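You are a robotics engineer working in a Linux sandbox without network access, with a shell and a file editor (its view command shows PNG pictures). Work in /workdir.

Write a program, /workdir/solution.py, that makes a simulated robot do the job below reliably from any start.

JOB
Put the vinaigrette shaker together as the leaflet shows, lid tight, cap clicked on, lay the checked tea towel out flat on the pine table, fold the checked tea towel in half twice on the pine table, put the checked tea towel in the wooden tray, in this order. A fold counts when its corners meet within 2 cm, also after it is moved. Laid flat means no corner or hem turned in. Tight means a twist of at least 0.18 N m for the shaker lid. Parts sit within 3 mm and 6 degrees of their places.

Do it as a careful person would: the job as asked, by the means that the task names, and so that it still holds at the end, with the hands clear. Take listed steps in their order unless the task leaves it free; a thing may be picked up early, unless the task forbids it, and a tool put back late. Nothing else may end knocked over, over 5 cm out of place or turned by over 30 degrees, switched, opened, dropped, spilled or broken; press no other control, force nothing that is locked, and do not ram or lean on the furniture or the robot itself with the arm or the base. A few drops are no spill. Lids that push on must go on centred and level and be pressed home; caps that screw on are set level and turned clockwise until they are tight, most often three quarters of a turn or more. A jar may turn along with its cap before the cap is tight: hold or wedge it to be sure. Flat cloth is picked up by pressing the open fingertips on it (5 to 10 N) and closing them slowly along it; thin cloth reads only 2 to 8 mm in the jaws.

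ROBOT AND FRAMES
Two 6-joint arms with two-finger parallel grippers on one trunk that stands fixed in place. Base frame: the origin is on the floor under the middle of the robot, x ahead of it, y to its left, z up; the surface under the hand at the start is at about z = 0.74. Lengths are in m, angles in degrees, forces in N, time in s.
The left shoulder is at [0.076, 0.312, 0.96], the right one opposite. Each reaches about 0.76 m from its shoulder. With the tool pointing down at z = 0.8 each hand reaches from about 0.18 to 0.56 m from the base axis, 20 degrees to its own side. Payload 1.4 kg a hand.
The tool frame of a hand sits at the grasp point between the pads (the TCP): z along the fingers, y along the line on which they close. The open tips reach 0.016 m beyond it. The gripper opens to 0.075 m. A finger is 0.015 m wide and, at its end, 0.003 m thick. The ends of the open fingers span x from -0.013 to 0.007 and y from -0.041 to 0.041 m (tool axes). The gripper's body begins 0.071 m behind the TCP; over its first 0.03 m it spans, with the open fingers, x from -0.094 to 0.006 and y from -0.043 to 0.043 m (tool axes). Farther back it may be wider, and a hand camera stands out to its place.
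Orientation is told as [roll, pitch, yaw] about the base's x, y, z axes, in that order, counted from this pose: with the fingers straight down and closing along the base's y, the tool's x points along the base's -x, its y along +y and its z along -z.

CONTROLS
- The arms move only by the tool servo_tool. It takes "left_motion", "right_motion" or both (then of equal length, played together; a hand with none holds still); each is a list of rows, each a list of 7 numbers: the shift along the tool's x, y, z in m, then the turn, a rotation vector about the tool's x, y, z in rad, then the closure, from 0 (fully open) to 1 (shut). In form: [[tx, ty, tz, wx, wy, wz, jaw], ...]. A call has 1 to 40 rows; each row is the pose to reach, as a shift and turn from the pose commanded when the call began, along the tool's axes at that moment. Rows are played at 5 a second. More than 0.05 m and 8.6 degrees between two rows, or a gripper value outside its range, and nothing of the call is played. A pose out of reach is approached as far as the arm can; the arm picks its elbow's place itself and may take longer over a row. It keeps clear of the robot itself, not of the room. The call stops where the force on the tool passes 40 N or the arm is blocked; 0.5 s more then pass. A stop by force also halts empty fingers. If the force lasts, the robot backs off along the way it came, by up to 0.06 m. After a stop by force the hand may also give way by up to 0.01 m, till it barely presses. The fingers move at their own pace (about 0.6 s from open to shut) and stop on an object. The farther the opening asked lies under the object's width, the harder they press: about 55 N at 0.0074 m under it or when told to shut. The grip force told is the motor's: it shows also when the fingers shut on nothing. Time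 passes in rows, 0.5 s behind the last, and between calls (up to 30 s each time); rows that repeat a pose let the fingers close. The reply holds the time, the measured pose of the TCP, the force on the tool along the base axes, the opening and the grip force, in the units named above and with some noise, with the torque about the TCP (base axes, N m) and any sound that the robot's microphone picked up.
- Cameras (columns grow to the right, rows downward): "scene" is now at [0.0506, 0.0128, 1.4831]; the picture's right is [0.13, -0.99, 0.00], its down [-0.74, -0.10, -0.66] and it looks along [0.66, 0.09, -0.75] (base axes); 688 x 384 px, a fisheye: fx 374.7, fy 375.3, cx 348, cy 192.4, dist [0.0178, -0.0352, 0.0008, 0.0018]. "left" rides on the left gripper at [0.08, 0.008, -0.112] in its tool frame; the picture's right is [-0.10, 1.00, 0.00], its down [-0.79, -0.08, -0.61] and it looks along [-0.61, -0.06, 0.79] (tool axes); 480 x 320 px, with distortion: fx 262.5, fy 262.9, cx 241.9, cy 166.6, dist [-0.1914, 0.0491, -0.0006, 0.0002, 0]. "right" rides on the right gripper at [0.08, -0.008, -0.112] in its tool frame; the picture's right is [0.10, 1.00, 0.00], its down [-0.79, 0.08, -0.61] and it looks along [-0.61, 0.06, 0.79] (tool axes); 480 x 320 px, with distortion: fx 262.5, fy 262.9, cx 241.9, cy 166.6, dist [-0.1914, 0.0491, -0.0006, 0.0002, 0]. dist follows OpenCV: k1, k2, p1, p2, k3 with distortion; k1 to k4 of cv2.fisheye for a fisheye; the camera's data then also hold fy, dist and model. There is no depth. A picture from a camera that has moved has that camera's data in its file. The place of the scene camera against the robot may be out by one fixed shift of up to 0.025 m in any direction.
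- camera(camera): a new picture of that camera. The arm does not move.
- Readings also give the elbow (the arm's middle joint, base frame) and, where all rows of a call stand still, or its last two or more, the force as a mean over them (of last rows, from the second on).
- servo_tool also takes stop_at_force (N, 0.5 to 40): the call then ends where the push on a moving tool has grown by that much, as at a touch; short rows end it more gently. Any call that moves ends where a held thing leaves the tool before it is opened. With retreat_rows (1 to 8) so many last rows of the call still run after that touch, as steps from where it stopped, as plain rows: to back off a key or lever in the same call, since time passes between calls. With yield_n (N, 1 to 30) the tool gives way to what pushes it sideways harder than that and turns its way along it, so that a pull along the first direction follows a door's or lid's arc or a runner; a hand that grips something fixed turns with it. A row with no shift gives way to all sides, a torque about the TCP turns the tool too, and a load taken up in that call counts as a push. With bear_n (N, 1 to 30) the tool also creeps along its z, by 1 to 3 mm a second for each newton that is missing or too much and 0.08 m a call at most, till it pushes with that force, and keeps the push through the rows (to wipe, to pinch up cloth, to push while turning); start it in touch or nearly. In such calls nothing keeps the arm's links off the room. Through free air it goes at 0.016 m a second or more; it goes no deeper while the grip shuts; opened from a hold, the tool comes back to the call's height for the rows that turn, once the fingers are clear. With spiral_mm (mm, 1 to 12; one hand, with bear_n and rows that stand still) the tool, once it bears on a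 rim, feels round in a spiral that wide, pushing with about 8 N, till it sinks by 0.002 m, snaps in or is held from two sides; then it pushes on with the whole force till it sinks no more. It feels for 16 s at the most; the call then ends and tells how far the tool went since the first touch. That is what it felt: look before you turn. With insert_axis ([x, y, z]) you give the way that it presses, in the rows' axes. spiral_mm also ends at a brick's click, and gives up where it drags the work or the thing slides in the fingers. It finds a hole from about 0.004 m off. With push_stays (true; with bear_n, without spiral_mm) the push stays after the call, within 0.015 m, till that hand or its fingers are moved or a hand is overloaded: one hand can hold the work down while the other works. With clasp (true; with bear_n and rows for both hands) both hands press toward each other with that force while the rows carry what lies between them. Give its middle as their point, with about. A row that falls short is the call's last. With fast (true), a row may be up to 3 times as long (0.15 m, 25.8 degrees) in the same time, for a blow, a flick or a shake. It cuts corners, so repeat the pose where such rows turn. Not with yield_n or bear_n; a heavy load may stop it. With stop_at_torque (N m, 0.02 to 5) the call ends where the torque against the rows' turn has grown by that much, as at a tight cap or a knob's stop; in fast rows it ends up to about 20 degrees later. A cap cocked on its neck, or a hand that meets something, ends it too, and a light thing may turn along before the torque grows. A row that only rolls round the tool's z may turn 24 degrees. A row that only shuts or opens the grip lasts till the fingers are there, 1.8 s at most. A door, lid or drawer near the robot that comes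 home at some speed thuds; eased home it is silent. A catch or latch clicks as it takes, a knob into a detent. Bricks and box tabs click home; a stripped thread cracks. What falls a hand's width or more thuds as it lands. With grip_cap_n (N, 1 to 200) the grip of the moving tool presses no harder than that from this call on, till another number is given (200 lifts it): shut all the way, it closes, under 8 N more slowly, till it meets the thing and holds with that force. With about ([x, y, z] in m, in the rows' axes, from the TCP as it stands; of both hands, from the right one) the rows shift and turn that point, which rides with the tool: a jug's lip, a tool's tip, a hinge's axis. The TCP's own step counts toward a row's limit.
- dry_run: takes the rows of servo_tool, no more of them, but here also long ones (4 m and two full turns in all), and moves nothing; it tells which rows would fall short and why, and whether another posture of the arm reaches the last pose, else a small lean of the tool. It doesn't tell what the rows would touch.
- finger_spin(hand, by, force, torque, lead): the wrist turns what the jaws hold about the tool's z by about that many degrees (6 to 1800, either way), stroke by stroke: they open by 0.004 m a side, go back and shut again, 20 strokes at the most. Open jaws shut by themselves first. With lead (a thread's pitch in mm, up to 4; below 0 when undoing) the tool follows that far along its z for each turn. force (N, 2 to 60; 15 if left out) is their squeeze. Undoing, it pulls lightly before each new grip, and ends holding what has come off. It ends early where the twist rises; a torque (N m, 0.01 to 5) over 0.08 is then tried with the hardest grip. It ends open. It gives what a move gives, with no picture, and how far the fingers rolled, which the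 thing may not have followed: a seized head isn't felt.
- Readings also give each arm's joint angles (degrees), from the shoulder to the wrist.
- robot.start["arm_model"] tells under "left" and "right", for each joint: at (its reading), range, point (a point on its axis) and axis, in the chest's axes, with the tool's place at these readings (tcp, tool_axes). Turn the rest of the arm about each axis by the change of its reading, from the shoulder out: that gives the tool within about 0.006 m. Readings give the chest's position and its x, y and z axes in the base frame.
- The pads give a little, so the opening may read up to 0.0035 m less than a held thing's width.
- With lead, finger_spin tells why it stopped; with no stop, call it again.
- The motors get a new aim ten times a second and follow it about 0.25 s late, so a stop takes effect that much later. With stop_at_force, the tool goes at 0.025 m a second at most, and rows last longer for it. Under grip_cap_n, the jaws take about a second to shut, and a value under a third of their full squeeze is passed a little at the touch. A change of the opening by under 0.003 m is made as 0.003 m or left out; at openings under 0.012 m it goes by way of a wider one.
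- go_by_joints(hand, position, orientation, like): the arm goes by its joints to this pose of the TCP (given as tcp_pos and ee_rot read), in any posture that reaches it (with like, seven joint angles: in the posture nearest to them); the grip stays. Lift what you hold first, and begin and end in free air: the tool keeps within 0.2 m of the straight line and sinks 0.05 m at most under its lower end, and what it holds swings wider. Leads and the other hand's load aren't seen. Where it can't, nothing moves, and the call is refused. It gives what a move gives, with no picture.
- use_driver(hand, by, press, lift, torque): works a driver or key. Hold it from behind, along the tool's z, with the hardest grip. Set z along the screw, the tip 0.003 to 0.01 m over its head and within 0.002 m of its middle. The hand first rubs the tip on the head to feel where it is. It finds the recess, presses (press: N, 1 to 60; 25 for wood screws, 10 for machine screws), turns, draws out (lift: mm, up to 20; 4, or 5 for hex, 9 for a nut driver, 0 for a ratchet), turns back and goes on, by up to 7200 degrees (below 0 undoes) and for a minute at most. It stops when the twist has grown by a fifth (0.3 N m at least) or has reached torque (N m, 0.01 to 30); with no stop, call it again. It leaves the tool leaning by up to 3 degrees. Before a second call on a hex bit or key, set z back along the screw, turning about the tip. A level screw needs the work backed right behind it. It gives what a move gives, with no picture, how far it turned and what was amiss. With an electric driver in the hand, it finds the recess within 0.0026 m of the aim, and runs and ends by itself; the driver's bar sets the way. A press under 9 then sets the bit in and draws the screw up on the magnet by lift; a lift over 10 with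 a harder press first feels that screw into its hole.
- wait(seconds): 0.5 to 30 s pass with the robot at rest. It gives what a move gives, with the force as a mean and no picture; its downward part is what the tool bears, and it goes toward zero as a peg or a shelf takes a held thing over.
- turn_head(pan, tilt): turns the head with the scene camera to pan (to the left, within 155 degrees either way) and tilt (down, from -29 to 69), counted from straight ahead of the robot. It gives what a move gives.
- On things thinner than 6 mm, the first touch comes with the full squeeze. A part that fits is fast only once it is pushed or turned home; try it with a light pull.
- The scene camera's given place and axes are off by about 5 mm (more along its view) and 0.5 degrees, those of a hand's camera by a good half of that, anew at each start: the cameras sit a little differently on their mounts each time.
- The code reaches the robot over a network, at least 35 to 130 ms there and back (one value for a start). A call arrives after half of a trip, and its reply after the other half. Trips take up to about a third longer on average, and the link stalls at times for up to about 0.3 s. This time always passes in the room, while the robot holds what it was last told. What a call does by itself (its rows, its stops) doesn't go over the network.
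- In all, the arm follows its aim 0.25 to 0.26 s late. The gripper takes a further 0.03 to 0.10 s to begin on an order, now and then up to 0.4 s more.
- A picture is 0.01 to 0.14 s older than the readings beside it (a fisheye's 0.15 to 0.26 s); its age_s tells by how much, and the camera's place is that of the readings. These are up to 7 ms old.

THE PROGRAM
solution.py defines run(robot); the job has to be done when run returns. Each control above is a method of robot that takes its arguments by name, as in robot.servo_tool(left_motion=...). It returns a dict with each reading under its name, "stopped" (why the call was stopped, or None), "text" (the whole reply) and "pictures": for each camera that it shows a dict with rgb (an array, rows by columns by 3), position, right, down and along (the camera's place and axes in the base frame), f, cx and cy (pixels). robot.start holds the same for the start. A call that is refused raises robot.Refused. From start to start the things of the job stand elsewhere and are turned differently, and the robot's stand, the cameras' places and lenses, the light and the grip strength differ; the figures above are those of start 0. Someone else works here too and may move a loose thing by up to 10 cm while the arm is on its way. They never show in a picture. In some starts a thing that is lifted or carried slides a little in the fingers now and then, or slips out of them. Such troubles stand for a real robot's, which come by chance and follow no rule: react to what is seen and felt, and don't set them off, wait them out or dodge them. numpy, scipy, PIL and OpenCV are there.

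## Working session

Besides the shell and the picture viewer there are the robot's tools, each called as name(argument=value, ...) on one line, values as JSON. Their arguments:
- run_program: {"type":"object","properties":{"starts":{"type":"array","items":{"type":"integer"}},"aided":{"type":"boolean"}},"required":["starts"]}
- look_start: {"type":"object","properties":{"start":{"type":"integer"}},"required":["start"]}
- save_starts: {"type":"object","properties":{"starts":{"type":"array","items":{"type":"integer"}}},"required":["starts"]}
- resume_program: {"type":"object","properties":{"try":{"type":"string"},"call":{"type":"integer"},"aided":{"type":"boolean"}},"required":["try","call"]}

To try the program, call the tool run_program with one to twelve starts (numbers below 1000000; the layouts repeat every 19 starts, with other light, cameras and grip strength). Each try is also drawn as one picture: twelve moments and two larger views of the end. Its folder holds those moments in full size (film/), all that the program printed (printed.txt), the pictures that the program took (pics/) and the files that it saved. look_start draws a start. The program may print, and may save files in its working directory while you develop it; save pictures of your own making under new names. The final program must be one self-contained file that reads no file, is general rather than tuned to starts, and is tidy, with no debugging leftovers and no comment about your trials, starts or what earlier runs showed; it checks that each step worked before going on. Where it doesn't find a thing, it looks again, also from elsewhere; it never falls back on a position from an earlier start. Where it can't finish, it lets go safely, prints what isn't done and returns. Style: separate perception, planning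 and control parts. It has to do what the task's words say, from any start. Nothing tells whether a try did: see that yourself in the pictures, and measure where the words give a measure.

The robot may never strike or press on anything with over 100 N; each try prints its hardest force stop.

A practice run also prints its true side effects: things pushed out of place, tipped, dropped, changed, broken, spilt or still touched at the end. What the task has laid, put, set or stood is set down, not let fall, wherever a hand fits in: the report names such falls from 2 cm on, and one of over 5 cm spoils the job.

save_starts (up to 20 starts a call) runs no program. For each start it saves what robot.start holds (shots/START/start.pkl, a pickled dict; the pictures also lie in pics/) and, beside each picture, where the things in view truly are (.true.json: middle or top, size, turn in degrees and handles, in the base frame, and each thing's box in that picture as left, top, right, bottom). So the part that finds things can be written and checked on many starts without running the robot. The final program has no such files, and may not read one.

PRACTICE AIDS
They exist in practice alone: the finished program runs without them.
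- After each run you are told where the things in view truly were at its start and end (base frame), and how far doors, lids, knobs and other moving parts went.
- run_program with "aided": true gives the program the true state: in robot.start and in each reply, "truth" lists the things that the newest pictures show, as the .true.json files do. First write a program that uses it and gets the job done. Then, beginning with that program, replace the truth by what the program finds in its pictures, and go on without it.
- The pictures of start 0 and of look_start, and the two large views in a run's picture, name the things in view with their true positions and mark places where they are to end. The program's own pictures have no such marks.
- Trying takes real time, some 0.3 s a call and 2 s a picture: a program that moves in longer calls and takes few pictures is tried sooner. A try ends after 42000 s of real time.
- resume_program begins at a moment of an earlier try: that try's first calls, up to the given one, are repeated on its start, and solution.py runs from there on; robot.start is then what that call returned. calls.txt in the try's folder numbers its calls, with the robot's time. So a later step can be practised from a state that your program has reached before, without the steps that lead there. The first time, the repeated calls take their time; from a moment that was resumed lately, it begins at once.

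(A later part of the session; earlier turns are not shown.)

```bash
cd /workdir; cat > dev/t5.py <<'EOF'
exec(open('dev/base2.py').read())
L=pickle.load(open('runs/006_start3/log.pkl','rb'))
for i,(n,a,r,cmd,pics) in enumerate(L):
    h='right' if i<37 else 'left'
    if n!='servo_tool' or (i-1)%18>10 or i==0: continue
    q=ik(h,V(*r[h+'_tcp_pos']),rpy2R(r[h+'_ee_rot'])); qc=ik(h,*cmd[h])
    p,R,P,A=fk(h,q,True); J=np.r_[np.cross(A,p-P).T,A.T]
    F=r.get(h+'_mean force',r[h+'_force'])
    tau=-J.T@np.r_[F,r[h+'_torque']]
    print(i+1,round(cmd[h][0][2],3),p[2].round(4),(qc-q).round(1),tau.round(1),np.round(F,1))
EOF
python3 dev/t5.py
```

```text
2 0.956 0.9552 [ 0.4  0.5 -0.9 -0.5 -0.3  0.9] [-0.2 -0.2 -0.8 -0.5 -0.1 -0. ] [-2.1  0.5 -0.7]
3 0.806 0.8115 [ 0.2  0.6  0.4 -2.7 -0.3  0.6] [-0.2 -0.2 -0.1  0.1 -0.1  0. ] [ 0.2  0.6 -0.9]
4 0.766 0.7702 [ 0.2  0.8  0.4 -0.5 -0.3  0.6] [ 0.1  0.3  0.2 -0.   0.1  0.1] [ 0.3 -0.6  1.1]
5 0.756 0.7613 [ 0.2  1.   0.5 -0.7 -0.3  0.6] [-0.   0.3  0.3  0.1 -0.   0. ] [0.4 0.1 0.9]
6 0.746 0.7556 [ 0.2  1.8  0.7 -1.8 -0.2  0.5] [-0.1  2.1  1.1 -0.3  0.1  0. ] [0.2 0.2 9.2]
7 0.736 0.7551 [ 0.2  3.8  0.8 -3.9 -0.2  0.6] [-0.3  4.1  1.6 -1.1  0.1  0. ] [-1.3  0.8 19.6]
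8 0.726 0.7547 [ 0.   5.2  1.7 -6.9 -0.   0.3] [-0.4  6.4  2.6 -1.7  0.2  0. ] [-1.5  1.  30. ]
9 0.716 0.752 [ 0.1  6.3  2.3 -9.6  0.1  0.3] [-0.6  7.9  3.  -2.2  0.2  0. ] [-1.8  1.9 37.1]
10 0.736 0.7551 [ 0.   2.9  2.1 -5.4  0.1  0.3] [-0.5  5.1  2.9 -0.7  0.  -0. ] [ 1.4  1.9 21.5]
11 0.756 0.7558 [ 0.1 -0.6  1.  -0.2 -0.   0.3] [-0.2  1.2  1.5  0.5 -0.1 -0. ] [2.7 1.2 2.8]
12 0.776 0.7723 [ 0.  -0.8 -0.1  0.7  0.   0.2] [0.  0.  0.4 0.4 0.  0. ] [ 1.1 -0.  -1.1]
20 0.956 0.9607 [-0.6  1.6 -1.8  2.4  0.1  0.3] [ 0.  -1.  -1.1 -0.7  0.   0. ] [-2.8 -0.3 -2.1]
21 0.806 0.8114 [-0.6  1.3 -1.3 -0.5  0.1  0.2] [ 0.1 -0.6 -0.7 -0.5  0.1  0.1] [-2.1 -0.4 -0.5]
22 0.766 0.7781 [-0.5  1.8 -0.5  0.   0.1  0.2] [-0.1  0.5  0.3 -0.  -0.   0. ] [0.2 0.2 1. ]
23 0.756 0.7701 [-0.5  2.2 -0.9  0.2  0.1  0.2] [-0.2  0.4  0.1 -0.1 -0.   0. ] [-0.4  0.3  1.1]
24 0.746 0.7608 [-0.4  2.1 -0.3 -0.   0.1  0.2] [-0.2  0.4  0.1 -0.1 -0.1 -0. ] [-0.1  0.4  1. ]
25 0.736 0.7555 [-0.4  2.6 -0.2 -0.5  0.1  0.2] [-0.3  2.2  1.  -0.2  0.   0. ] [0.1 0.4 5.1]
26 0.726 0.755 [-0.4  3.6 -0.1 -1.6  0.1  0.2] [-0.4  3.   0.8 -1.  -0.  -0. ] [-2.8  0.6  8. ]
27 0.716 0.7546 [-0.4  4.8 -0.2 -2.7  0.1  0.2] [-0.5  3.9  0.8 -1.6  0.  -0. ] [-4.8  0.7 11. ]
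28 0.736 0.7557 [-0.4  2.6 -0.2 -0.5  0.1  0.1] [-0.5  2.6  0.6 -0.9 -0.1 -0. ] [-2.7  0.9  7. ]
29 0.756 0.7571 [-0.4  0.8 -1.2  1.5  0.1  0.2] [-0.2  0.6  0.1 -0.2 -0.1 -0. ] [-0.7  0.5  1.6]
30 0.776 0.7634 [-0.4 -1.1 -1.1  0.7  0.1  0.2] [-0.1 -0.8 -0.7 -0.4 -0.  -0. ] [-1.8  0.  -1. ]
38 0.956 0.9549 [-0.2  1.  -1.5  2.1 -0.7  1.5] [ 0.1 -0.4 -0.6 -0.4 -0.  -0. ] [-1.3  1.2 -1.1]
39 0.806 0.814 [ 0.   0.7  0.6 -2.4 -0.7  0.8] [ 0.1 -0.1 -0.2 -0.2  0.   0. ] [-0.6  0.2  0. ]
40 0.766 0.7736 [ 0.   0.9  0.7 -0.9 -0.7  0.7] [ 0.   0.3  0.2  0.  -0.   0. ] [ 0.  -0.3  0.8]
41 0.756 0.7647 [ 0.   1.1  0.7 -0.8 -0.7  0.7] [-0.1  0.2  0.1 -0.1 -0.1  0. ] [0.1 0.1 0.8]
42 0.746 0.7572 [ 0.   1.4  0.8 -1.3 -0.7  0.7] [-0.   2.   1.1 -0.1  0.  -0. ] [ 0.3 -0.3  5.5]
43 0.736 0.7565 [ 0.1  2.7  1.  -2.8 -0.7  0.7] [-0.1  3.   1.2 -0.5  0.   0. ] [-0.1  0.7  9. ]
44 0.726 0.7555 [-0.   4.1  1.  -4.2 -0.6  0.5] [-0.2  4.5  1.4 -1.1  0.1  0. ] [-1.1  2.1 14.6]
45 0.716 0.7547 [ 0.   5.2  1.5 -6.2 -0.6  0.3] [-0.1  6.3  2.  -1.5  0.2 -0. ] [-1.5  2.6 20.4]
46 0.736 0.7564 [-0.   2.4  1.6 -3.4 -0.6  0.3] [-0.1  4.6  2.1 -0.6  0.1 -0. ] [ 0.1  0.4 13.6]
47 0.756 0.7579 [ 0.  -0.3  1.2 -0.4 -0.6  0.2] [-0.2  1.9  1.6  0.4 -0.  -0. ] [ 1.8 -1.7  4.1]
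48 0.776 0.7655 [-0.  -1.9  0.4  0.6 -0.6  0.3] [ 0.  -0.   0.7  0.6 -0.   0. ] [ 1.3 -1.7 -1.4]
```

```bash
cd /workdir; cat >> dev/base2.py <<'EOF'
KQ=V(80,75,80,14,10,10)
def pushed(h,p,R,F):
    q=ik(h,p,R); _,_,P,A=fk(h,q,True)
    return fk(h,q+np.degrees(np.cross(A,p-P)@F/KQ))
def path(b,goals,step=0.04,**kw):
    """goals: hand -> list of (p,yaw); lean chosen as needed, radial"""
    P={h:[] for h in goals}; cur=dict(b.cmd)
    for k in range(len(next(iter(goals.values())))):
        G={h:(V(*g[k][0]),g[k][1] if np.ndim(g[k][1])==2 else auto(h,g[k][0],g[k][1])) for h,g in goals.items()}
        n=int(max(max(np.ceil(np.linalg.norm(G[h][0]-cur[h][0])/step),np.ceil(np.linalg.norm(lg(cur[h][1].T@G[h][1]))/0.11),1) for h in G))
        for h in G:
            p0,Rc=cur[h]; w=lg(Rc.T@G[h][1])
            for i in range(1,n+1):
                p=p0+(G[h][0]-p0)*i/n; R=Rc@rv(w*i/n); a=np.radians(az(h,p)); ax=V(np.sin(a),-np.cos(a),0)
                for e in [0]+[s*x for x in range(1,40) for s in (1,-1)]:
                    if margin(h,p,rv(ax*np.radians(e))@R)>3: R=rv(ax*np.radians(e))@R; break
                P[h].append((p,R,b.jaw[h]))
            cur[h]=P[h][-1][:2]
    return b.play(P,**kw)
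def pinch(b,h,c,yaw,gap=0.035,F=7,pics=False):
    tip=V(c[0],c[1],0.74)
    for l in [0]+[s*x for x in range(1,45) for s in (1,-1)]:
        R=tool(yaw,l); p=tip-R[:,2]*0.016
        if margin(h,p,R)>7 and margin(h,p+[0,0,0.06],R)>3: break
    else: raise Exception('no pinch')
    b.jaw[h]=1-gap/0.075
    path(b,{h:[(p+[0,0,0.14],yaw),(p+[0,0,0.05],R),(p+[0,0,0.01],R)]})
    if pics: b.cam(h)
    e=b.pose(h)[0]-p; e[2]=0
    pp,RR=pushed(h,p-e*0.8,R,V(0,0,-F))
    b.move(h,pp-[0,0,0.004],RR,step=0.01,hold=1)
    b.move(h,pp-[0,0,0.004],RR,jaw=1,n=8,hold=2)
    if pics: b.cam(h)
    b.move(h,p+[0,0,0.05],R,step=0.02)
    if pics: b.cam(h)
def release(b,*hs,gap=0.03):
    b.go(n=3,hold=1,**{h:(b.cmd[h][0],None,1-gap/0.075) for h in hs})
    path(b,{h:[(b.cmd[h][0]+[0,0,0.12],None)] for h in hs})
EOF
cat dev/base2.py - > solution.py <<'EOF'
def run(robot):
    b=Bot(robot); b.park(); b.head(0,58); b.wait(0.5); b.cam('scene'); C=b.corners()
    pinch(b,'right',C[3]-[0.01,0,0],az('right',C[3]))
    path(b,{'right':[([0.45,-0.1,1.0],None),([0.40,0.0,1.32],None),([0.40,0.05,1.32],None)]}); b.wait(1); b.cam('scene'); b.corners()
    path(b,{'right':[([0.38,0.04,1.22],None),([0.36,-0.25,0.95],None)]}); b.cam('scene'); C=b.corners()
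    d=C.mean(0)-C[1]; d/=np.linalg.norm(d)
    pinch(b,'left',C[1]+d*0.015,-60,pics=True)
    path(b,{'right':[([0.40,-0.25,1.08],None)],'left':[([0.40,0.15,1.08],None)]}); b.cam('scene'); C=b.corners()
    b.go(step=0.005,opts=dict(stop_at_force=6),left=(b.cmd['left'][0]+[0,0.08,0],None),right=(b.cmd['right'][0]-[0,0.08,0],None)); b.wait(1); b.cam('scene'); C=b.corners()
    print(b.pose('left')[0],b.pose('right')[0])
    b.save()
EOF
```

```text
(no output)
```

run_program(starts=[4], aided=true)

```text
start 4: the program ran to its end; ended at 46 s after 25 calls; force stops 0; side effects: checked towel is still touched; picture: runs/007_start4/film.png
truly, at the start (base frame, m): vinaigrette shaker middle [0.57, 0.222, 0.767], turned 89.0 degrees; strainer insert middle [0.386, 0.317, 0.754], turned -179.0 degrees; shaker lid middle [0.357, 0.236, 0.766], turned 172.0 degrees; spout cap middle [0.298, 0.166, 0.755], turned 30.0 degrees; checked tea towel middle [0.369, -0.174, 0.766], its own corners [[0.394, -0.236, 0.741], [0.241, -0.13, 0.741], [0.279, -0.227, 0.749], [0.556, -0.156, 0.741]], 17% lying open; pine table top [0.535, -0.1, 0.74], turned -90.0 degrees; linen tray top [0.345, -0.468, 0.745], turned -90.0 degrees; prep board middle [0.355, 0.25, 0.743], turned -90.0 degrees
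truly, at the end (base frame, m): vinaigrette shaker middle [0.57, 0.222, 0.767], turned 89.0 degrees; strainer insert middle [0.386, 0.317, 0.754], turned -179.0 degrees; shaker lid middle [0.357, 0.236, 0.766], turned 172.0 degrees; spout cap middle [0.298, 0.166, 0.755], turned 30.0 degrees; checked tea towel middle [0.429, 0.134, 0.851], its own corners [[0.338, 0.057, 0.742], [0.35, 0.223, 0.909], [0.419, 0.235, 0.937], [0.565, -0.004, 0.741]], 18% lying open; pine table top [0.535, -0.1, 0.74], turned -90.0 degrees; linen tray top [0.345, -0.468, 0.745], turned -90.0 degrees; prep board middle [0.355, 0.25, 0.743], turned -90.0 degrees; wooden tray middle [0.345, -0.468, 0.755], turned -90.0 degrees
1 l [0.2 0.5 1. ] e [-5 -6 -3] [-0.5  1.4  1. ] F [-0.3, -2.5, -2.2] o 0.0751 
1 r [ 0.2 -0.5  1. ] e [-5  6 -3] [ 0.5  1.4 -1.1] F [-0.6, 1.0, -1.5] o 0.0751 
towel [[0.394, -0.236, 0.741], [0.241, -0.13, 0.741], [0.279, -0.227, 0.749], [0.556, -0.156, 0.741]] 0.17 0.817
5 r [ 0.544 -0.157  0.766] e [ 2  2 17] [ 0.7 -0.9 -0.7] F [0.8, 0.3, 0.7] o 0.0349 
6 r [ 0.527 -0.162  0.726] e [12  5 32] [ 1.1 -2.8 -0.6] F [2.8, 2.3, 10.6] o 0.0349 
7 r [ 0.527 -0.162  0.726] e [14  2 32] [ 0.3 -3.1 -0.5] F [-0.2, -1.1, 9.5] o 0.0 
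8 r [ 0.544 -0.157  0.806] e [ -6  -5 -22] [-1.2  2.  -0.5] F [-0.1, 0.4, -1.8] o 0.0 
9 r [0.4  0.05 1.32] e [-8 -8  4] [0.3 1.1 0.3] F [-0.2, -1.0, -0.1] o 0.0 
towel [[0.394, -0.236, 0.741], [0.241, -0.13, 0.741], [0.279, -0.227, 0.749], [0.555, -0.144, 0.742]] 0.16 0.817
12 r [ 0.36 -0.25  0.95] e [4 4 6] [ 1.  -1.7 -0.8] F [0.6, -0.2, 0.6] o 0.0 
towel [[0.394, -0.236, 0.741], [0.241, -0.13, 0.741], [0.279, -0.227, 0.749], [0.555, -0.144, 0.742]] 0.16 0.817
14 l [ 0.255 -0.135  0.766] e [ 3 -2 17] [-0.7 -0.8  0.9] F [0.5, 1.1, 0.8] o 0.0349 
16 l [ 0.248 -0.124  0.728] e [ 6 -8 31] [-2.2 -1.1  0.6] F [0.2, -1.6, 8.9] o 0.0349 
17 l [ 0.248 -0.124  0.728] e [ 4 -9 31] [-2.3 -0.7  0.5] F [1.6, -2.2, 9.2] o 0.0011 
19 l [ 0.255 -0.135  0.806] e [  1  -1 -10] [-0.1  0.1  0.6] F [-0.1, 2.0, -1.2] o 0.0009 
21 r [ 0.4  -0.25  1.08] e [  3   5 -11] [0.4 1.3 0. ] F [0.8, 0.0, -0.8] o 0.0 
21 l [0.4  0.15 1.08] e [ 8 -2 -7] [ 0.5 -0.7  1. ] F [0.7, 0.3, -1.4] o 0.0007 
towel [[0.338, 0.022, 0.741], [0.369, 0.167, 0.904], [0.435, 0.173, 0.94], [0.55, -0.079, 0.741]] 0.17 1.075
23 l [0.4  0.23 1.08] e [ 1 -2 -6] [1.  1.5 0.5] F [3.7, -0.5, 1.9] o 0.0007 
23 r [ 0.4  -0.33  1.08] e [ 3  0 -8] [-0.3  0.9 -0.8] F [-0.4, 0.2, -1.6] o 0.0 
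towel [[0.338, 0.057, 0.742], [0.35, 0.223, 0.909], [0.419, 0.235, 0.937], [0.565, -0.004, 0.741]] 0.18 1.076
[0.401 0.228 1.074] [ 0.403 -0.33   1.073]
real 82
```

```bash
cd /workdir; P=runs/007_start4/pics; ls $P | grep png | tr '\n' ' '; python3 dev/mont.py $(ls $P/*_left.png | tail -3) $(ls $P/*_scene.png | tail -3) -c 3 -s 0.9 -r
```

```text
000_left.png 000_right.png 000_scene.png 005_scene.png 015_scene.png 017_scene.png 020_left.png 023_left.png 026_left.png 028_scene.png 032_scene.png 
```

View /workdir/view/a.png

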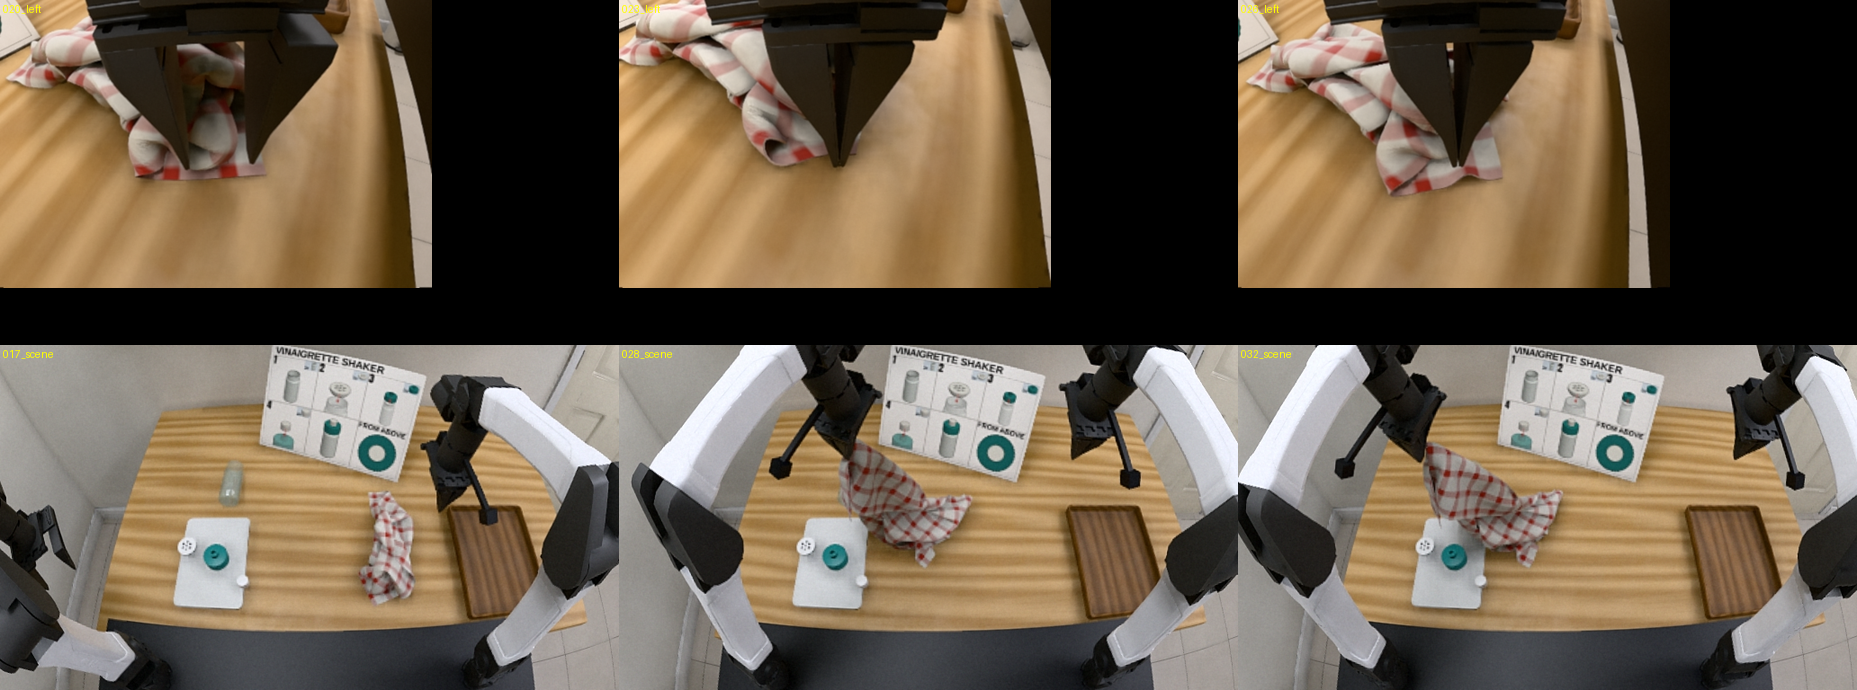

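```bash
cd /workdir; cat >> dev/base2.py <<'EOF'
PLAY=V(0.45,1.1,0.8,0.6,0.65,0.6)
def settle(b,h,p,R,tol=0.0015,tries=4,say=True):
    qt=ik(h,p,R); hist=[]; vb=b.verbose; b.verbose=False
    for k in range(tries+1):
        pm,Rm=b.pose(h); q=ik(h,pm,Rm); e=qt-q; hist.append(round(np.linalg.norm(pm-p)*1000,1))
        if np.linalg.norm(pm-p)<tol and abs(e).max()<0.7 or k==tries: break
        qc=ik(h,*b.cmd[h]); z=qc-q
        if k:
            moved=abs(q-q0)>0.12
            z=np.where(moved,np.sign(q-q0)*PLAY,z)
            z=np.where(~moved&(np.sign(e)*z>0.6*PLAY),np.sign(e)*0.6*PLAY,z)
        else: z=np.clip(z,-1.3*PLAY,1.3*PLAY)
        b.cmd[h]=fk(h,q+z); q0=q
        b.move(h,*fk(h,np.where(abs(e)>0.1,qt+np.sign(e)*PLAY,q+0.7*z)),hold=2)
    b.verbose=vb
    if say: print('   settle',hist)
def pinch(b,h,c,yaw,gap=0.035,F=7,pics=False,n=8,lift=0.05):
    tip=V(c[0],c[1],0.74)
    for l in [0]+[s*x for x in range(1,45) for s in (1,-1)]:
        R=tool(yaw,l); p=tip-R[:,2]*0.016
        if margin(h,p,R)>7 and margin(h,p+[0,0,0.06],R)>3: break
    else: raise Exception('no pinch')
    b.jaw[h]=1-gap/0.075; vb=b.verbose; b.verbose=False
    path(b,{h:[(p+[0,0,0.14],yaw),(p+[0,0,0.05],R),(p+[0,0,0.015],R)]})
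    settle(b,h,p+[0,0,0.015],R,0.002)
    if pics: b.cam(h)
    pp,RR=pushed(h,p,R,V(0,0,-F))
    b.move(h,pp-[0,0,0.004],RR,step=0.01,hold=1); a=(b.pose(h)[0]-p)*1000,b.r[h+'_force']
    b.move(h,pp-[0,0,0.004],RR,jaw=1,n=n,hold=2); o=b.r[h+'_opening']
    if pics: b.cam(h)
    b.move(h,p+[0,0,lift],R,step=0.02)
    if pics: b.cam(h)
    b.verbose=vb; print(len(b.log),'pinch',h,tip[:2],'lean',l,a[0].round(),a[1],o,b.r[h+'_opening'])
    return b.r[h+'_opening']>0.0004
EOF
cat dev/base2.py - > solution.py <<'EOF'
def run(robot):
    b=Bot(robot); b.park(); b.head(0,58); C=b.corners(); b.verbose=False
    for d in (0.025,0.04):
        if pinch(b,'right',C[3]-[d,0,0],az('right',C[3]),0.05): break
    path(b,{'right':[([0.45,-0.1,1.0],None),([0.40,0.0,1.32],None),([0.40,0.05,1.32],None)]}); b.wait(1); b.cam('scene'); b.corners()
    path(b,{'right':[([0.38,0.04,1.22],None),([0.36,-0.25,0.95],None)]}); b.cam('scene'); C=b.corners()
    d=C.mean(0)-C[1]; d/=np.linalg.norm(d)
    pinch(b,'left',C[1]+d*0.02,-60,pics=True)
    path(b,{'right':[([0.40,-0.25,1.08],None)],'left':[([0.40,0.15,1.08],None)]}); b.cam('scene'); C=b.corners(); b.verbose=True
    b.go(step=0.005,opts=dict(stop_at_force=6),left=(b.cmd['left'][0]+[0,0.08,0],None),right=(b.cmd['right'][0]-[0,0.08,0],None)); b.wait(1); b.cam('scene'); C=b.corners()
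    print(b.pose('left')[0],b.pose('right')[0])
    b.save()
EOF
```

```text
(no output)
```

run_program(starts=[4], aided=true)

```text
start 4: the program ran to its end; ended at 54 s after 27 calls; force stops 0; side effects: checked towel is still touched; picture: runs/008_start4/film.png
truly, at the start (base frame, m): vinaigrette shaker middle [0.57, 0.222, 0.767], turned 89.0 degrees; strainer insert middle [0.386, 0.317, 0.754], turned -179.0 degrees; shaker lid middle [0.357, 0.236, 0.766], turned 172.0 degrees; spout cap middle [0.298, 0.166, 0.755], turned 30.0 degrees; checked tea towel middle [0.369, -0.174, 0.766], its own corners [[0.394, -0.236, 0.741], [0.241, -0.13, 0.741], [0.279, -0.227, 0.749], [0.556, -0.156, 0.741]], 17% lying open; pine table top [0.535, -0.1, 0.74], turned -90.0 degrees; linen tray top [0.345, -0.468, 0.745], turned -90.0 degrees; prep board middle [0.355, 0.25, 0.743], turned -90.0 degrees
truly, at the end (base frame, m): strainer insert middle [0.386, 0.317, 0.754], turned -179.0 degrees; shaker lid middle [0.357, 0.236, 0.766], turned 172.0 degrees; spout cap middle [0.298, 0.166, 0.755], turned 30.0 degrees; checked tea towel middle [0.391, -0.007, 0.983], its own corners [[0.371, -0.123, 0.803], [0.402, 0.19, 0.932], [0.381, 0.083, 0.817], [0.432, -0.262, 1.062]], 17% lying open; pine table top [0.535, -0.1, 0.74], turned -90.0 degrees; linen tray top [0.345, -0.468, 0.745], turned -90.0 degrees; prep board middle [0.355, 0.25, 0.743], turned -90.0 degrees; wooden tray middle [0.345, -0.468, 0.755], turned -90.0 degrees
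1 l [0.2 0.5 1. ] e [-5 -6 -3] [-0.5  1.4  1. ] F [-0.3, -2.5, -2.2] o 0.0751 
1 r [ 0.2 -0.5  1. ] e [-5  6 -3] [ 0.5  1.4 -1.1] F [-0.6, 1.0, -1.5] o 0.0751 
towel [[0.394, -0.236, 0.741], [0.241, -0.13, 0.741], [0.279, -0.227, 0.749], [0.556, -0.156, 0.741]] 0.17 0.817
   settle [np.float64(14.2), np.float64(4.2), np.float64(1.2)]
8 pinch right [ 0.531 -0.156] lean 5 [-1. -0.  1.] [-3.4, -0.9, 7.9] 0.0023 0.0023
towel [[0.417, 0.019, 0.995], [0.474, 0.045, 0.741], [0.343, 0.049, 0.871], [0.399, 0.068, 1.328]] 0.12 1.33
towel [[0.34, -0.109, 0.742], [0.478, 0.05, 0.743], [0.272, 0.002, 0.741], [0.387, -0.235, 0.935]] 0.3 0.952
   settle [np.float64(14.8), np.float64(3.8), np.float64(1.2)]
22 pinch left [0.465 0.036] lean 3 [-5.  1.  1.] [-0.2, 0.0, 7.2] 0.0018 0.0016
towel [[0.324, -0.102, 0.791], [0.408, 0.169, 0.929], [0.376, 0.111, 0.794], [0.43, -0.233, 1.056]] 0.18 1.067
    ["stopped in row 12 (left hand): the force on the tool changed by as much as was asked; the commanded pose now lies on the row's line, as far along as the tool got"]
25 l [0.4  0.23 1.08] e [  1 -56  -8] [-3.3  0.8 -1.5] F [-1.6, 0.0, -3.0] o 0.0016 stopped in row 12 (left hand): the force on the tool changed by as much as was asked; the commanded pose now lies on the row's line, as far along as the tool got
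25 r [ 0.4  -0.33  1.08] e [  6  53 -10] [3.5 0.6 1.8] F [0.7, 1.2, 0.2] o 0.0022 stopped in row 12 (left hand): the force on the tool changed by as much as was asked; the commanded pose now lies on the row's line, as far along as the tool got
towel [[0.37, -0.123, 0.803], [0.402, 0.19, 0.932], [0.381, 0.083, 0.817], [0.432, -0.262, 1.062]] 0.17 1.072
[0.401 0.174 1.072] [ 0.406 -0.276  1.07 ]
real 186
```

```bash
cd /workdir; P=runs/008_start4/pics; python3 dev/mont.py $(ls $P/*_left.png | tail -3) $(ls $P/*_scene.png | tail -4 | sed 3d) -c 3 -s 0.9 -r
```

```text
(no output)
```

View /workdir/view/a.png

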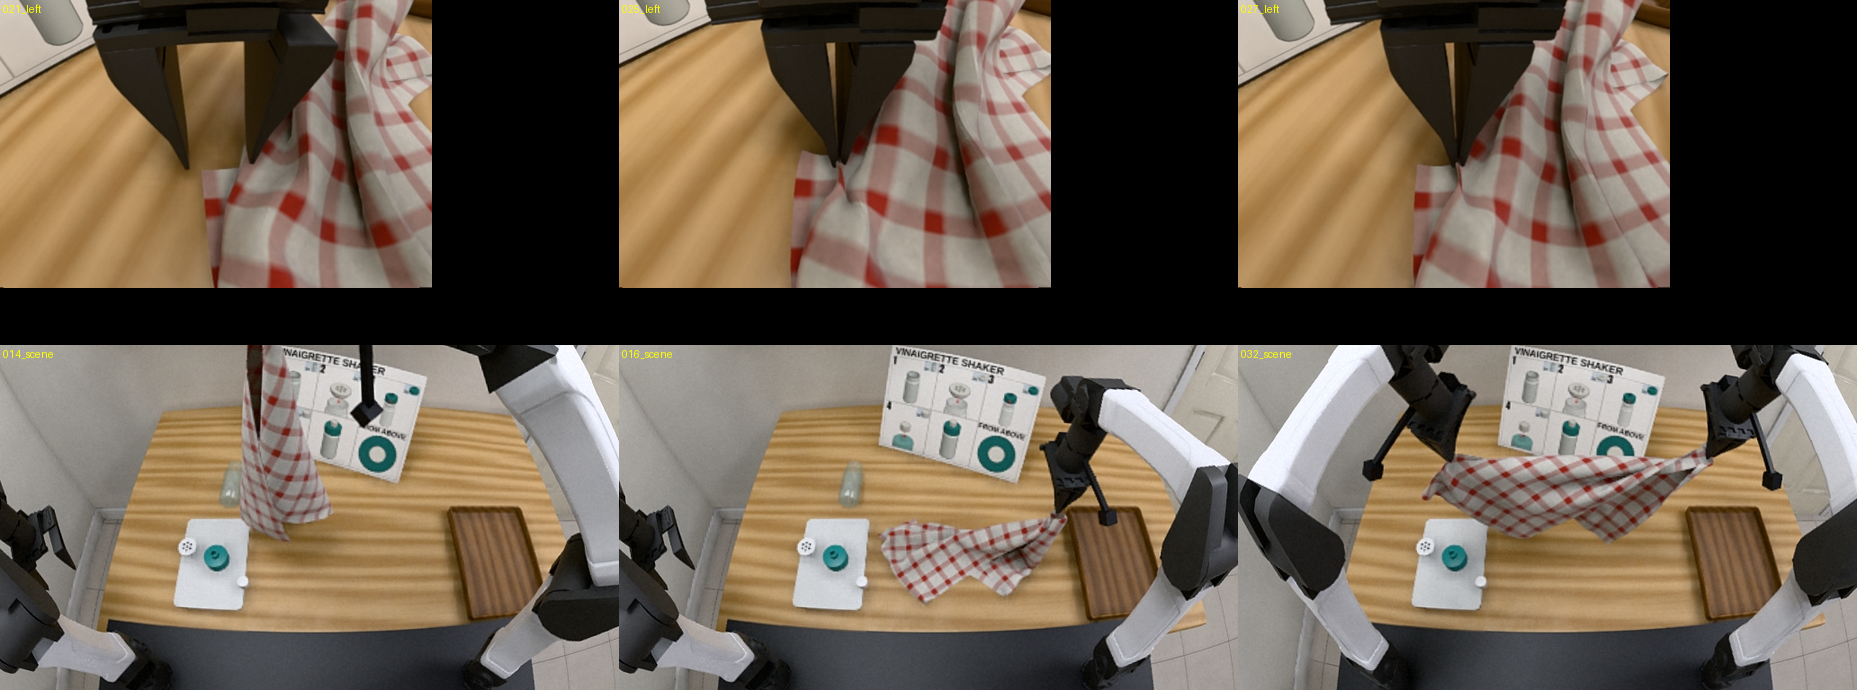

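```bash
cd /workdir; sed -i 's/hist.append(round(np.linalg.norm(pm-p)\*1000,1))/hist.append(round(float(np.linalg.norm(pm-p))*1000,1))/' dev/base2.py; cat dev/base2.py - > solution.py <<'EOF'
def run(robot):
    b=Bot(robot); b.cam('scene'); C=b.corners(); b.verbose=False
    pinch(b,'left',C[2]+[0.022,-0.003,0],-90,pics=True)
    path(b,{'right':[([0.42,-0.25,1.0],None),([0.50,-0.29,1.16],None)],'left':[([0.36,0.05,0.95],None),([0.50,0.09,1.16],None)]}); b.verbose=True
    b.go(step=0.005,opts=dict(stop_at_force=4),left=(b.cmd['left'][0]+[0,0.06,0],None),right=(b.cmd['right'][0]-[0,0.06,0],None)); b.wait(1); b.cam('scene'); C=b.corners()
    yl,yr=b.pose('left')[0][1],b.pose('right')[0][1]; print(yl,yr)
    W=[(0.55,1.13),(0.50,1.06),(0.42,0.95),(0.30,0.83),(0.22,0.765)]
    path(b,{'left':[([x,yl,z],None) for x,z in W],'right':[([x,yr,z],None) for x,z in W]},step=0.03); b.cam('scene'); b.corners()
    release(b,'left','right'); b.park(); b.cam('scene'); b.corners()
    b.save()
EOF
```

```text
(no output)
```

resume_program(try="008_start4", call=13, aided=true)

```text
start 4: the program ran to its end; ended at 70 s after 21 calls; force stops 0; side effects: none; picture: runs/009_start4/film.png
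truly, at the start (base frame, m): vinaigrette shaker middle [0.57, 0.222, 0.767], turned 89.0 degrees; strainer insert middle [0.386, 0.317, 0.754], turned -179.0 degrees; shaker lid middle [0.357, 0.236, 0.766], turned 172.0 degrees; spout cap middle [0.298, 0.166, 0.755], turned 30.0 degrees; checked tea towel middle [0.369, -0.174, 0.766], its own corners [[0.394, -0.236, 0.741], [0.241, -0.13, 0.741], [0.279, -0.227, 0.749], [0.556, -0.156, 0.741]], 17% lying open; pine table top [0.535, -0.1, 0.74], turned -90.0 degrees; linen tray top [0.345, -0.468, 0.745], turned -90.0 degrees; prep board middle [0.355, 0.25, 0.743], turned -90.0 degrees
truly, at the end (base frame, m): vinaigrette shaker middle [0.57, 0.222, 0.767], turned 89.0 degrees; shaker lid middle [0.357, 0.236, 0.766], turned 172.0 degrees; checked tea towel middle [0.409, -0.234, 0.752], its own corners [[0.468, -0.256, 0.759], [0.537, -0.145, 0.743], [0.419, -0.254, 0.741], [0.185, -0.246, 0.741]], 31% lying open; pine table top [0.535, -0.1, 0.74], turned -90.0 degrees; linen tray top [0.345, -0.468, 0.745], turned -90.0 degrees; prep board middle [0.355, 0.25, 0.743], turned -90.0 degrees; wooden tray middle [0.345, -0.468, 0.755], turned -90.0 degrees
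towel [[0.34, -0.109, 0.742], [0.478, 0.05, 0.743], [0.272, 0.002, 0.741], [0.387, -0.235, 0.935]] 0.3 0.952
   settle [10.5, 3.1, 9.6, 0.8]
11 pinch left [ 0.294 -0.001] lean 0 [-3.  3.  1.] [-0.2, 0.9, 9.5] 0.0 0.0
    ["stopped in row 3 (left hand): the force on the tool changed by as much as was asked; the commanded pose now lies on the row's line, as far along as the tool got"]
13 l [0.5  0.15 1.16] e [  1 -61 -15] [ 1.8  1.9 -0.7] F [-2.5, 1.1, -2.0] o 0.0 stopped in row 3 (left hand): the force on the tool changed by as much as was asked; the commanded pose now lies on the row's line, as far along as the tool got
13 r [ 0.5  -0.35  1.16] e [ -2  61 -19] [-0.9  4.3  0.6] F [-0.3, 0.3, 0.2] o 0.0022 stopped in row 3 (left hand): the force on the tool changed by as much as was asked; the commanded pose now lies on the row's line, as far along as the tool got
towel [[0.505, -0.274, 0.824], [0.537, -0.144, 0.742], [0.427, -0.242, 0.741], [0.528, -0.282, 1.143]] 0.19 1.152
0.0892 -0.2888
16 l [0.22  0.089 0.765] e [-7  7 -1] [2.  2.4 0.9] F [0.6, -0.8, -0.9] o 0.0 
16 r [ 0.22  -0.289  0.765] e [-5 -1  3] [-0.1  2.   0.2] F [0.7, -0.6, 1.3] o 0.0022 
towel [[0.467, -0.256, 0.759], [0.537, -0.145, 0.743], [0.419, -0.254, 0.741], [0.239, -0.283, 0.747]] 0.3 0.789
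18 l [0.22  0.089 0.765] e [-3  3 -3] [0.9 1.5 0.8] F [1.2, -1.1, -1.2] o 0.0301 
18 r [ 0.22  -0.289  0.765] e [-1  1  1] [-0.1  0.6  0.6] F [0.3, 0.0, -0.5] o 0.0302 
    ["right hand out of reach, approached as far as the arm can: row 2 (row 2: the arm would meet the robot's body; short by 0.04 m and 0.0 degrees)"]
19 l [0.22  0.089 0.885] e [  4  -6 -45] [-1.7 -0.6  0.7] F [-0.2, 0.0, -0.1] o 0.0301 
19 r [ 0.22  -0.289  0.885] e [  1   1 -83] [-0.1 -0.3  0.6] F [-0.4, 0.2, -0.8] o 0.0302 
    ["right hand out of reach, approached as far as the arm can: row 1 (row 1: the arm would meet the robot's body; short by 0.019 m and 3.0 degrees)"]
20 l [0.2 0.5 1. ] e [  19 -384 -147] [  0.5  10.4 -86.8] F [1.6, -1.2, -0.6] o 0.0329 
20 r [ 0.2 -0.5  1. ] e [  18  213 -197] [ 3.1 10.1 44.5] F [-0.2, -0.2, 0.2] o 0.0331 
towel [[0.468, -0.256, 0.759], [0.537, -0.145, 0.743], [0.419, -0.254, 0.741], [0.185, -0.246, 0.741]] 0.31 0.789
real 173
```

```bash
cd /workdir; P=runs/009_start4/pics; python3 dev/mont.py $(ls $P/*_left.png | tail -3) -c 3 -s 1.6 -r --crop 90 20 390 220
```

```text
(no output)
```

View /workdir/view/a.png

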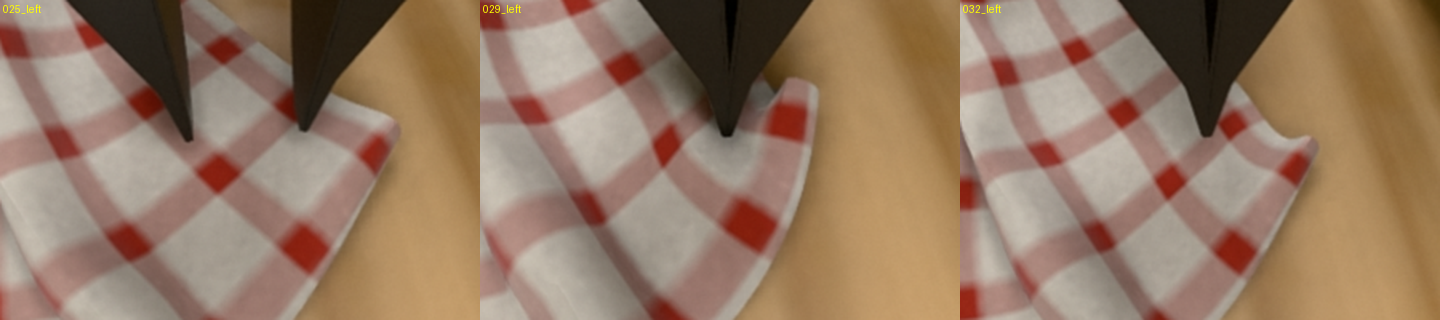

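```bash
cd /workdir; cat dev/base2.py - > solution.py <<'EOF'
def run(robot):
    b=Bot(robot); b.cam('scene'); C=b.corners(); b.verbose=False
    path(b,{'right':[([0.36,-0.25,0.85],None)]})
    for g,F in ((0.06,7),(0.06,10),(0.075,10)):
        if pinch(b,'left',C[2]+[0.032,-0.003,0],-90,g,F,pics=True,n=10): break
        b.cam('scene'); C=b.corners()
    else: return
    path(b,{'right':[([0.42,-0.25,1.0],None),([0.50,-0.29,1.16],None)],'left':[([0.36,0.05,0.95],None),([0.50,0.09,1.16],None)]}); b.verbose=True
    b.wait(1)
    b.go(step=0.005,opts=dict(stop_at_force=6),left=(b.cmd['left'][0]+[0,0.06,0],None),right=(b.cmd['right'][0]-[0,0.06,0],None)); b.wait(1); b.cam('scene'); C=b.corners()
    yl,yr=b.pose('left')[0][1],b.pose('right')[0][1]; print(yl,yr)
    W=[(0.57,1.12),(0.52,1.05),(0.44,0.95),(0.33,0.83),(0.26,0.765)]
    path(b,{'left':[([x,yl,z],-45) for x,z in W],'right':[([x,yr,z],45) for x,z in W]},step=0.03); b.cam('scene'); b.corners()
    release(b,'left','right'); path(b,{'left':[([0.3,0.3,0.98],None)],'right':[([0.3,-0.35,0.98],None)]}); b.park(); b.cam('scene'); b.corners()
    b.save()
EOF
```

```text
(no output)
```

resume_program(try="008_start4", call=13, aided=true)

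```text
start 4: the program ran to its end; ended at 91 s after 36 calls; force stops 0; side effects: none; picture: runs/010_start4/film.png
truly, at the start (base frame, m): vinaigrette shaker middle [0.57, 0.222, 0.767], turned 89.0 degrees; strainer insert middle [0.386, 0.317, 0.754], turned -179.0 degrees; shaker lid middle [0.357, 0.236, 0.766], turned 172.0 degrees; spout cap middle [0.298, 0.166, 0.755], turned 30.0 degrees; checked tea towel middle [0.369, -0.174, 0.766], its own corners [[0.394, -0.236, 0.741], [0.241, -0.13, 0.741], [0.279, -0.227, 0.749], [0.556, -0.156, 0.741]], 17% lying open; pine table top [0.535, -0.1, 0.74], turned -90.0 degrees; linen tray top [0.345, -0.468, 0.745], turned -90.0 degrees; prep board middle [0.355, 0.25, 0.743], turned -90.0 degrees
truly, at the end (base frame, m): vinaigrette shaker middle [0.57, 0.222, 0.767], turned 89.0 degrees; strainer insert middle [0.386, 0.317, 0.754], turned -179.0 degrees; shaker lid middle [0.357, 0.236, 0.766], turned 172.0 degrees; spout cap middle [0.298, 0.166, 0.755], turned 30.0 degrees; checked tea towel middle [0.37, -0.073, 0.748], its own corners [[0.463, -0.317, 0.743], [0.527, 0.125, 0.742], [0.291, 0.094, 0.741], [0.263, -0.259, 0.791]], 65% lying open; pine table top [0.535, -0.1, 0.74], turned -90.0 degrees; linen tray top [0.345, -0.468, 0.745], turned -90.0 degrees; wooden tray middle [0.345, -0.468, 0.755], turned -90.0 degrees; prep board middle [0.355, 0.25, 0.743], turned -90.0 degrees
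towel [[0.34, -0.109, 0.742], [0.478, 0.05, 0.743], [0.272, 0.002, 0.741], [0.387, -0.235, 0.935]] 0.3 0.952
   settle [11.6, 4.4, 8.0, 1.6]
12 pinch left [ 0.304 -0.001] lean 0 [-2.  2.  2.] [-0.4, 0.5, 8.3] 0.0 0.0
towel [[0.334, -0.11, 0.743], [0.478, 0.049, 0.743], [0.261, 0.003, 0.741], [0.375, -0.242, 0.83]] 0.34 0.849
   settle [10.1, 5.6, 3.1, 3.4, 3.7]
24 pinch left [0.293 0.   ] lean 0 [-2. -0.  2.] [-1.4, 0.1, 10.3] 0.002 0.002
    ["stopped in row 5 (left hand): the force on the tool changed by as much as was asked; the commanded pose now lies on the row's line, as far along as the tool got"]
27 l [0.5  0.15 1.16] e [ -6 -72  -7] [-2.1  1.7 -4.3] F [-4.0, 0.1, -2.8] o 0.002 stopped in row 5 (left hand): the force on the tool changed by as much as was asked; the commanded pose now lies on the row's line, as far along as the tool got
27 r [ 0.5  -0.35  1.16] e [  2  71 -23] [2.8 4.2 3.3] F [0.0, 0.1, 0.2] o 0.0022 stopped in row 5 (left hand): the force on the tool changed by as much as was asked; the commanded pose now lies on the row's line, as far along as the tool got
towel [[0.437, -0.265, 0.823], [0.574, 0.112, 0.826], [0.518, 0.073, 1.044], [0.531, -0.268, 1.14]] 0.13 1.154
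0.0784 -0.2785
30 l [0.26  0.078 0.765] e [ 3 -8 -4] [-2.3  0.8  0.1] F [1.3, -4.6, 2.3] o 0.002 
30 r [ 0.26  -0.279  0.765] e [ 3  4 -1] [ 2.4  0.5 -1.4] F [1.4, 3.4, 0.2] o 0.0022 
towel [[0.463, -0.315, 0.744], [0.527, 0.125, 0.742], [0.301, 0.093, 0.741], [0.275, -0.251, 0.747]] 0.61 0.784
32 l [0.26  0.078 0.765] e [ 1  2 -5] [0.4 0.6 0.4] F [1.4, -1.0, 0.5] o 0.0302 
32 r [ 0.26  -0.279  0.765] e [ 4 -4 -2] [-0.4 -0.4 -1.4] F [0.3, -0.1, -0.1] o 0.0295 
33 l [0.26  0.078 0.885] e [ -1   6 -14] [1.5 1.3 2.3] F [-0.1, -0.3, -1.6] o 0.0302 
33 r [ 0.26  -0.279  0.885] e [ 1 -4 -8] [-0.6  0.   1.3] F [0.2, 0.1, -1.5] o 0.0295 
34 l [0.3  0.3  0.98] e [-2  1 -7] [1.1 1.1 1.1] F [0.4, -0.4, -0.9] o 0.0302 
34 r [ 0.3  -0.35  0.98] e [ 0 -3  0] [-1.3 -1.4  0.1] F [-1.5, 1.2, -1.5] o 0.0295 
35 l [0.2 0.5 1. ] e [-14  -5   7] [1.1 2.1 2.1] F [-1.1, -1.3, -1.5] o 0.0751 
35 r [ 0.2 -0.5  1. ] e [-11   4  -2] [ 0.1  2.1 -2.3] F [0.4, 0.8, -0.6] o 0.0749 
towel [[0.463, -0.317, 0.743], [0.527, 0.125, 0.742], [0.291, 0.094, 0.741], [0.263, -0.259, 0.791]] 0.65 0.791
real 231
```

```bash
cd /workdir; P=runs/010_start4/pics; python3 dev/mont.py $(ls $P/*_left.png | tail -6) -c 6 -s 1.0 -r --crop 90 20 390 220 -o view/b.png;  python3 dev/mont.py $(ls $P/*_scene.png | tail -3) -c 3 -s 1.5 --crop 144 40 544 330 -o view/c.png; python3 -c "
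from PIL import Image
a,b=Image.open('view/b.png'),Image.open('view/c.png'); m=Image.new('RGB',(1800,a.height+b.height)); m.paste(a,(0,0)); m.paste(b,(0,a.height)); m.save('view/a.png')"
```

```text
(no output)
```

View /workdir/view/a.png

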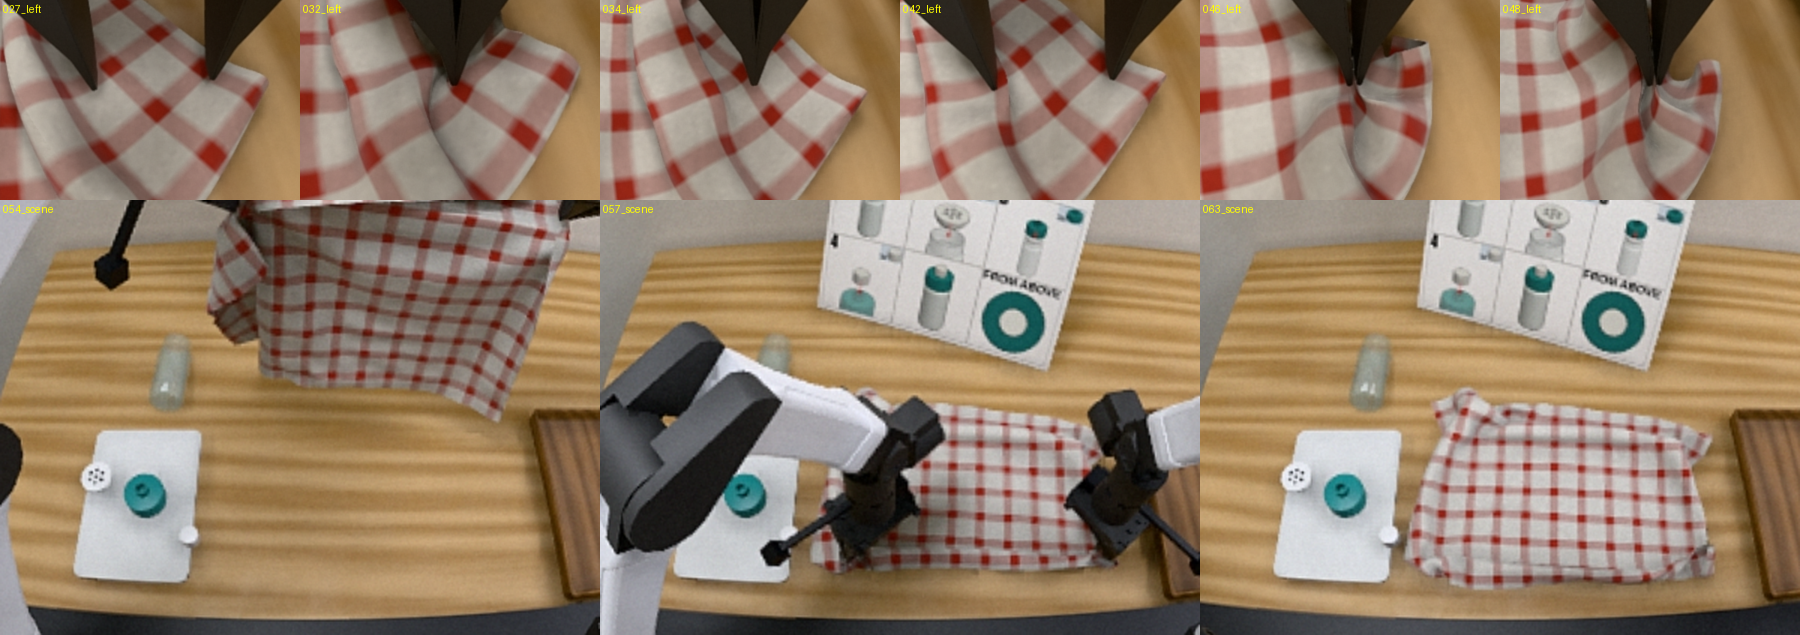

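```bash
cd /workdir; cat dev/base2.py - > solution.py <<'EOF'
import re
def run(robot):
    b=Bot(robot); b.verbose=False; b.park(); h='right'
    path(b,{h:[([0.35,-0.3,0.95],0)]})
    p0,Rc=b.cmd[h]
    for yaw in (0,45,90,-45):
      for y in (-0.42,-0.34,-0.26,-0.18,-0.08):
        out=[]
        for z in (0.757,0.80,0.85,0.90,0.95):
            R=tool(yaw); xs=np.arange(0.32,0.10,-0.01)
            rows=[[float(v) for v in [*(Rc.T@(V(x,y,z)-p0)),*lg(Rc.T@R),0.2]] for x in xs]
            t=robot.dry_run(right_motion=rows)['text']; m=re.search(r'row (\d+)',t)
            out.append((f'{xs[int(m[1])-1]:.2f}'+('B' if 'body' in t else 'j' if 'joint' in t else '?')) if m else '  -  ')
        print(yaw,y,*out)
    print(t)
EOF
```

```text
(no output)
```

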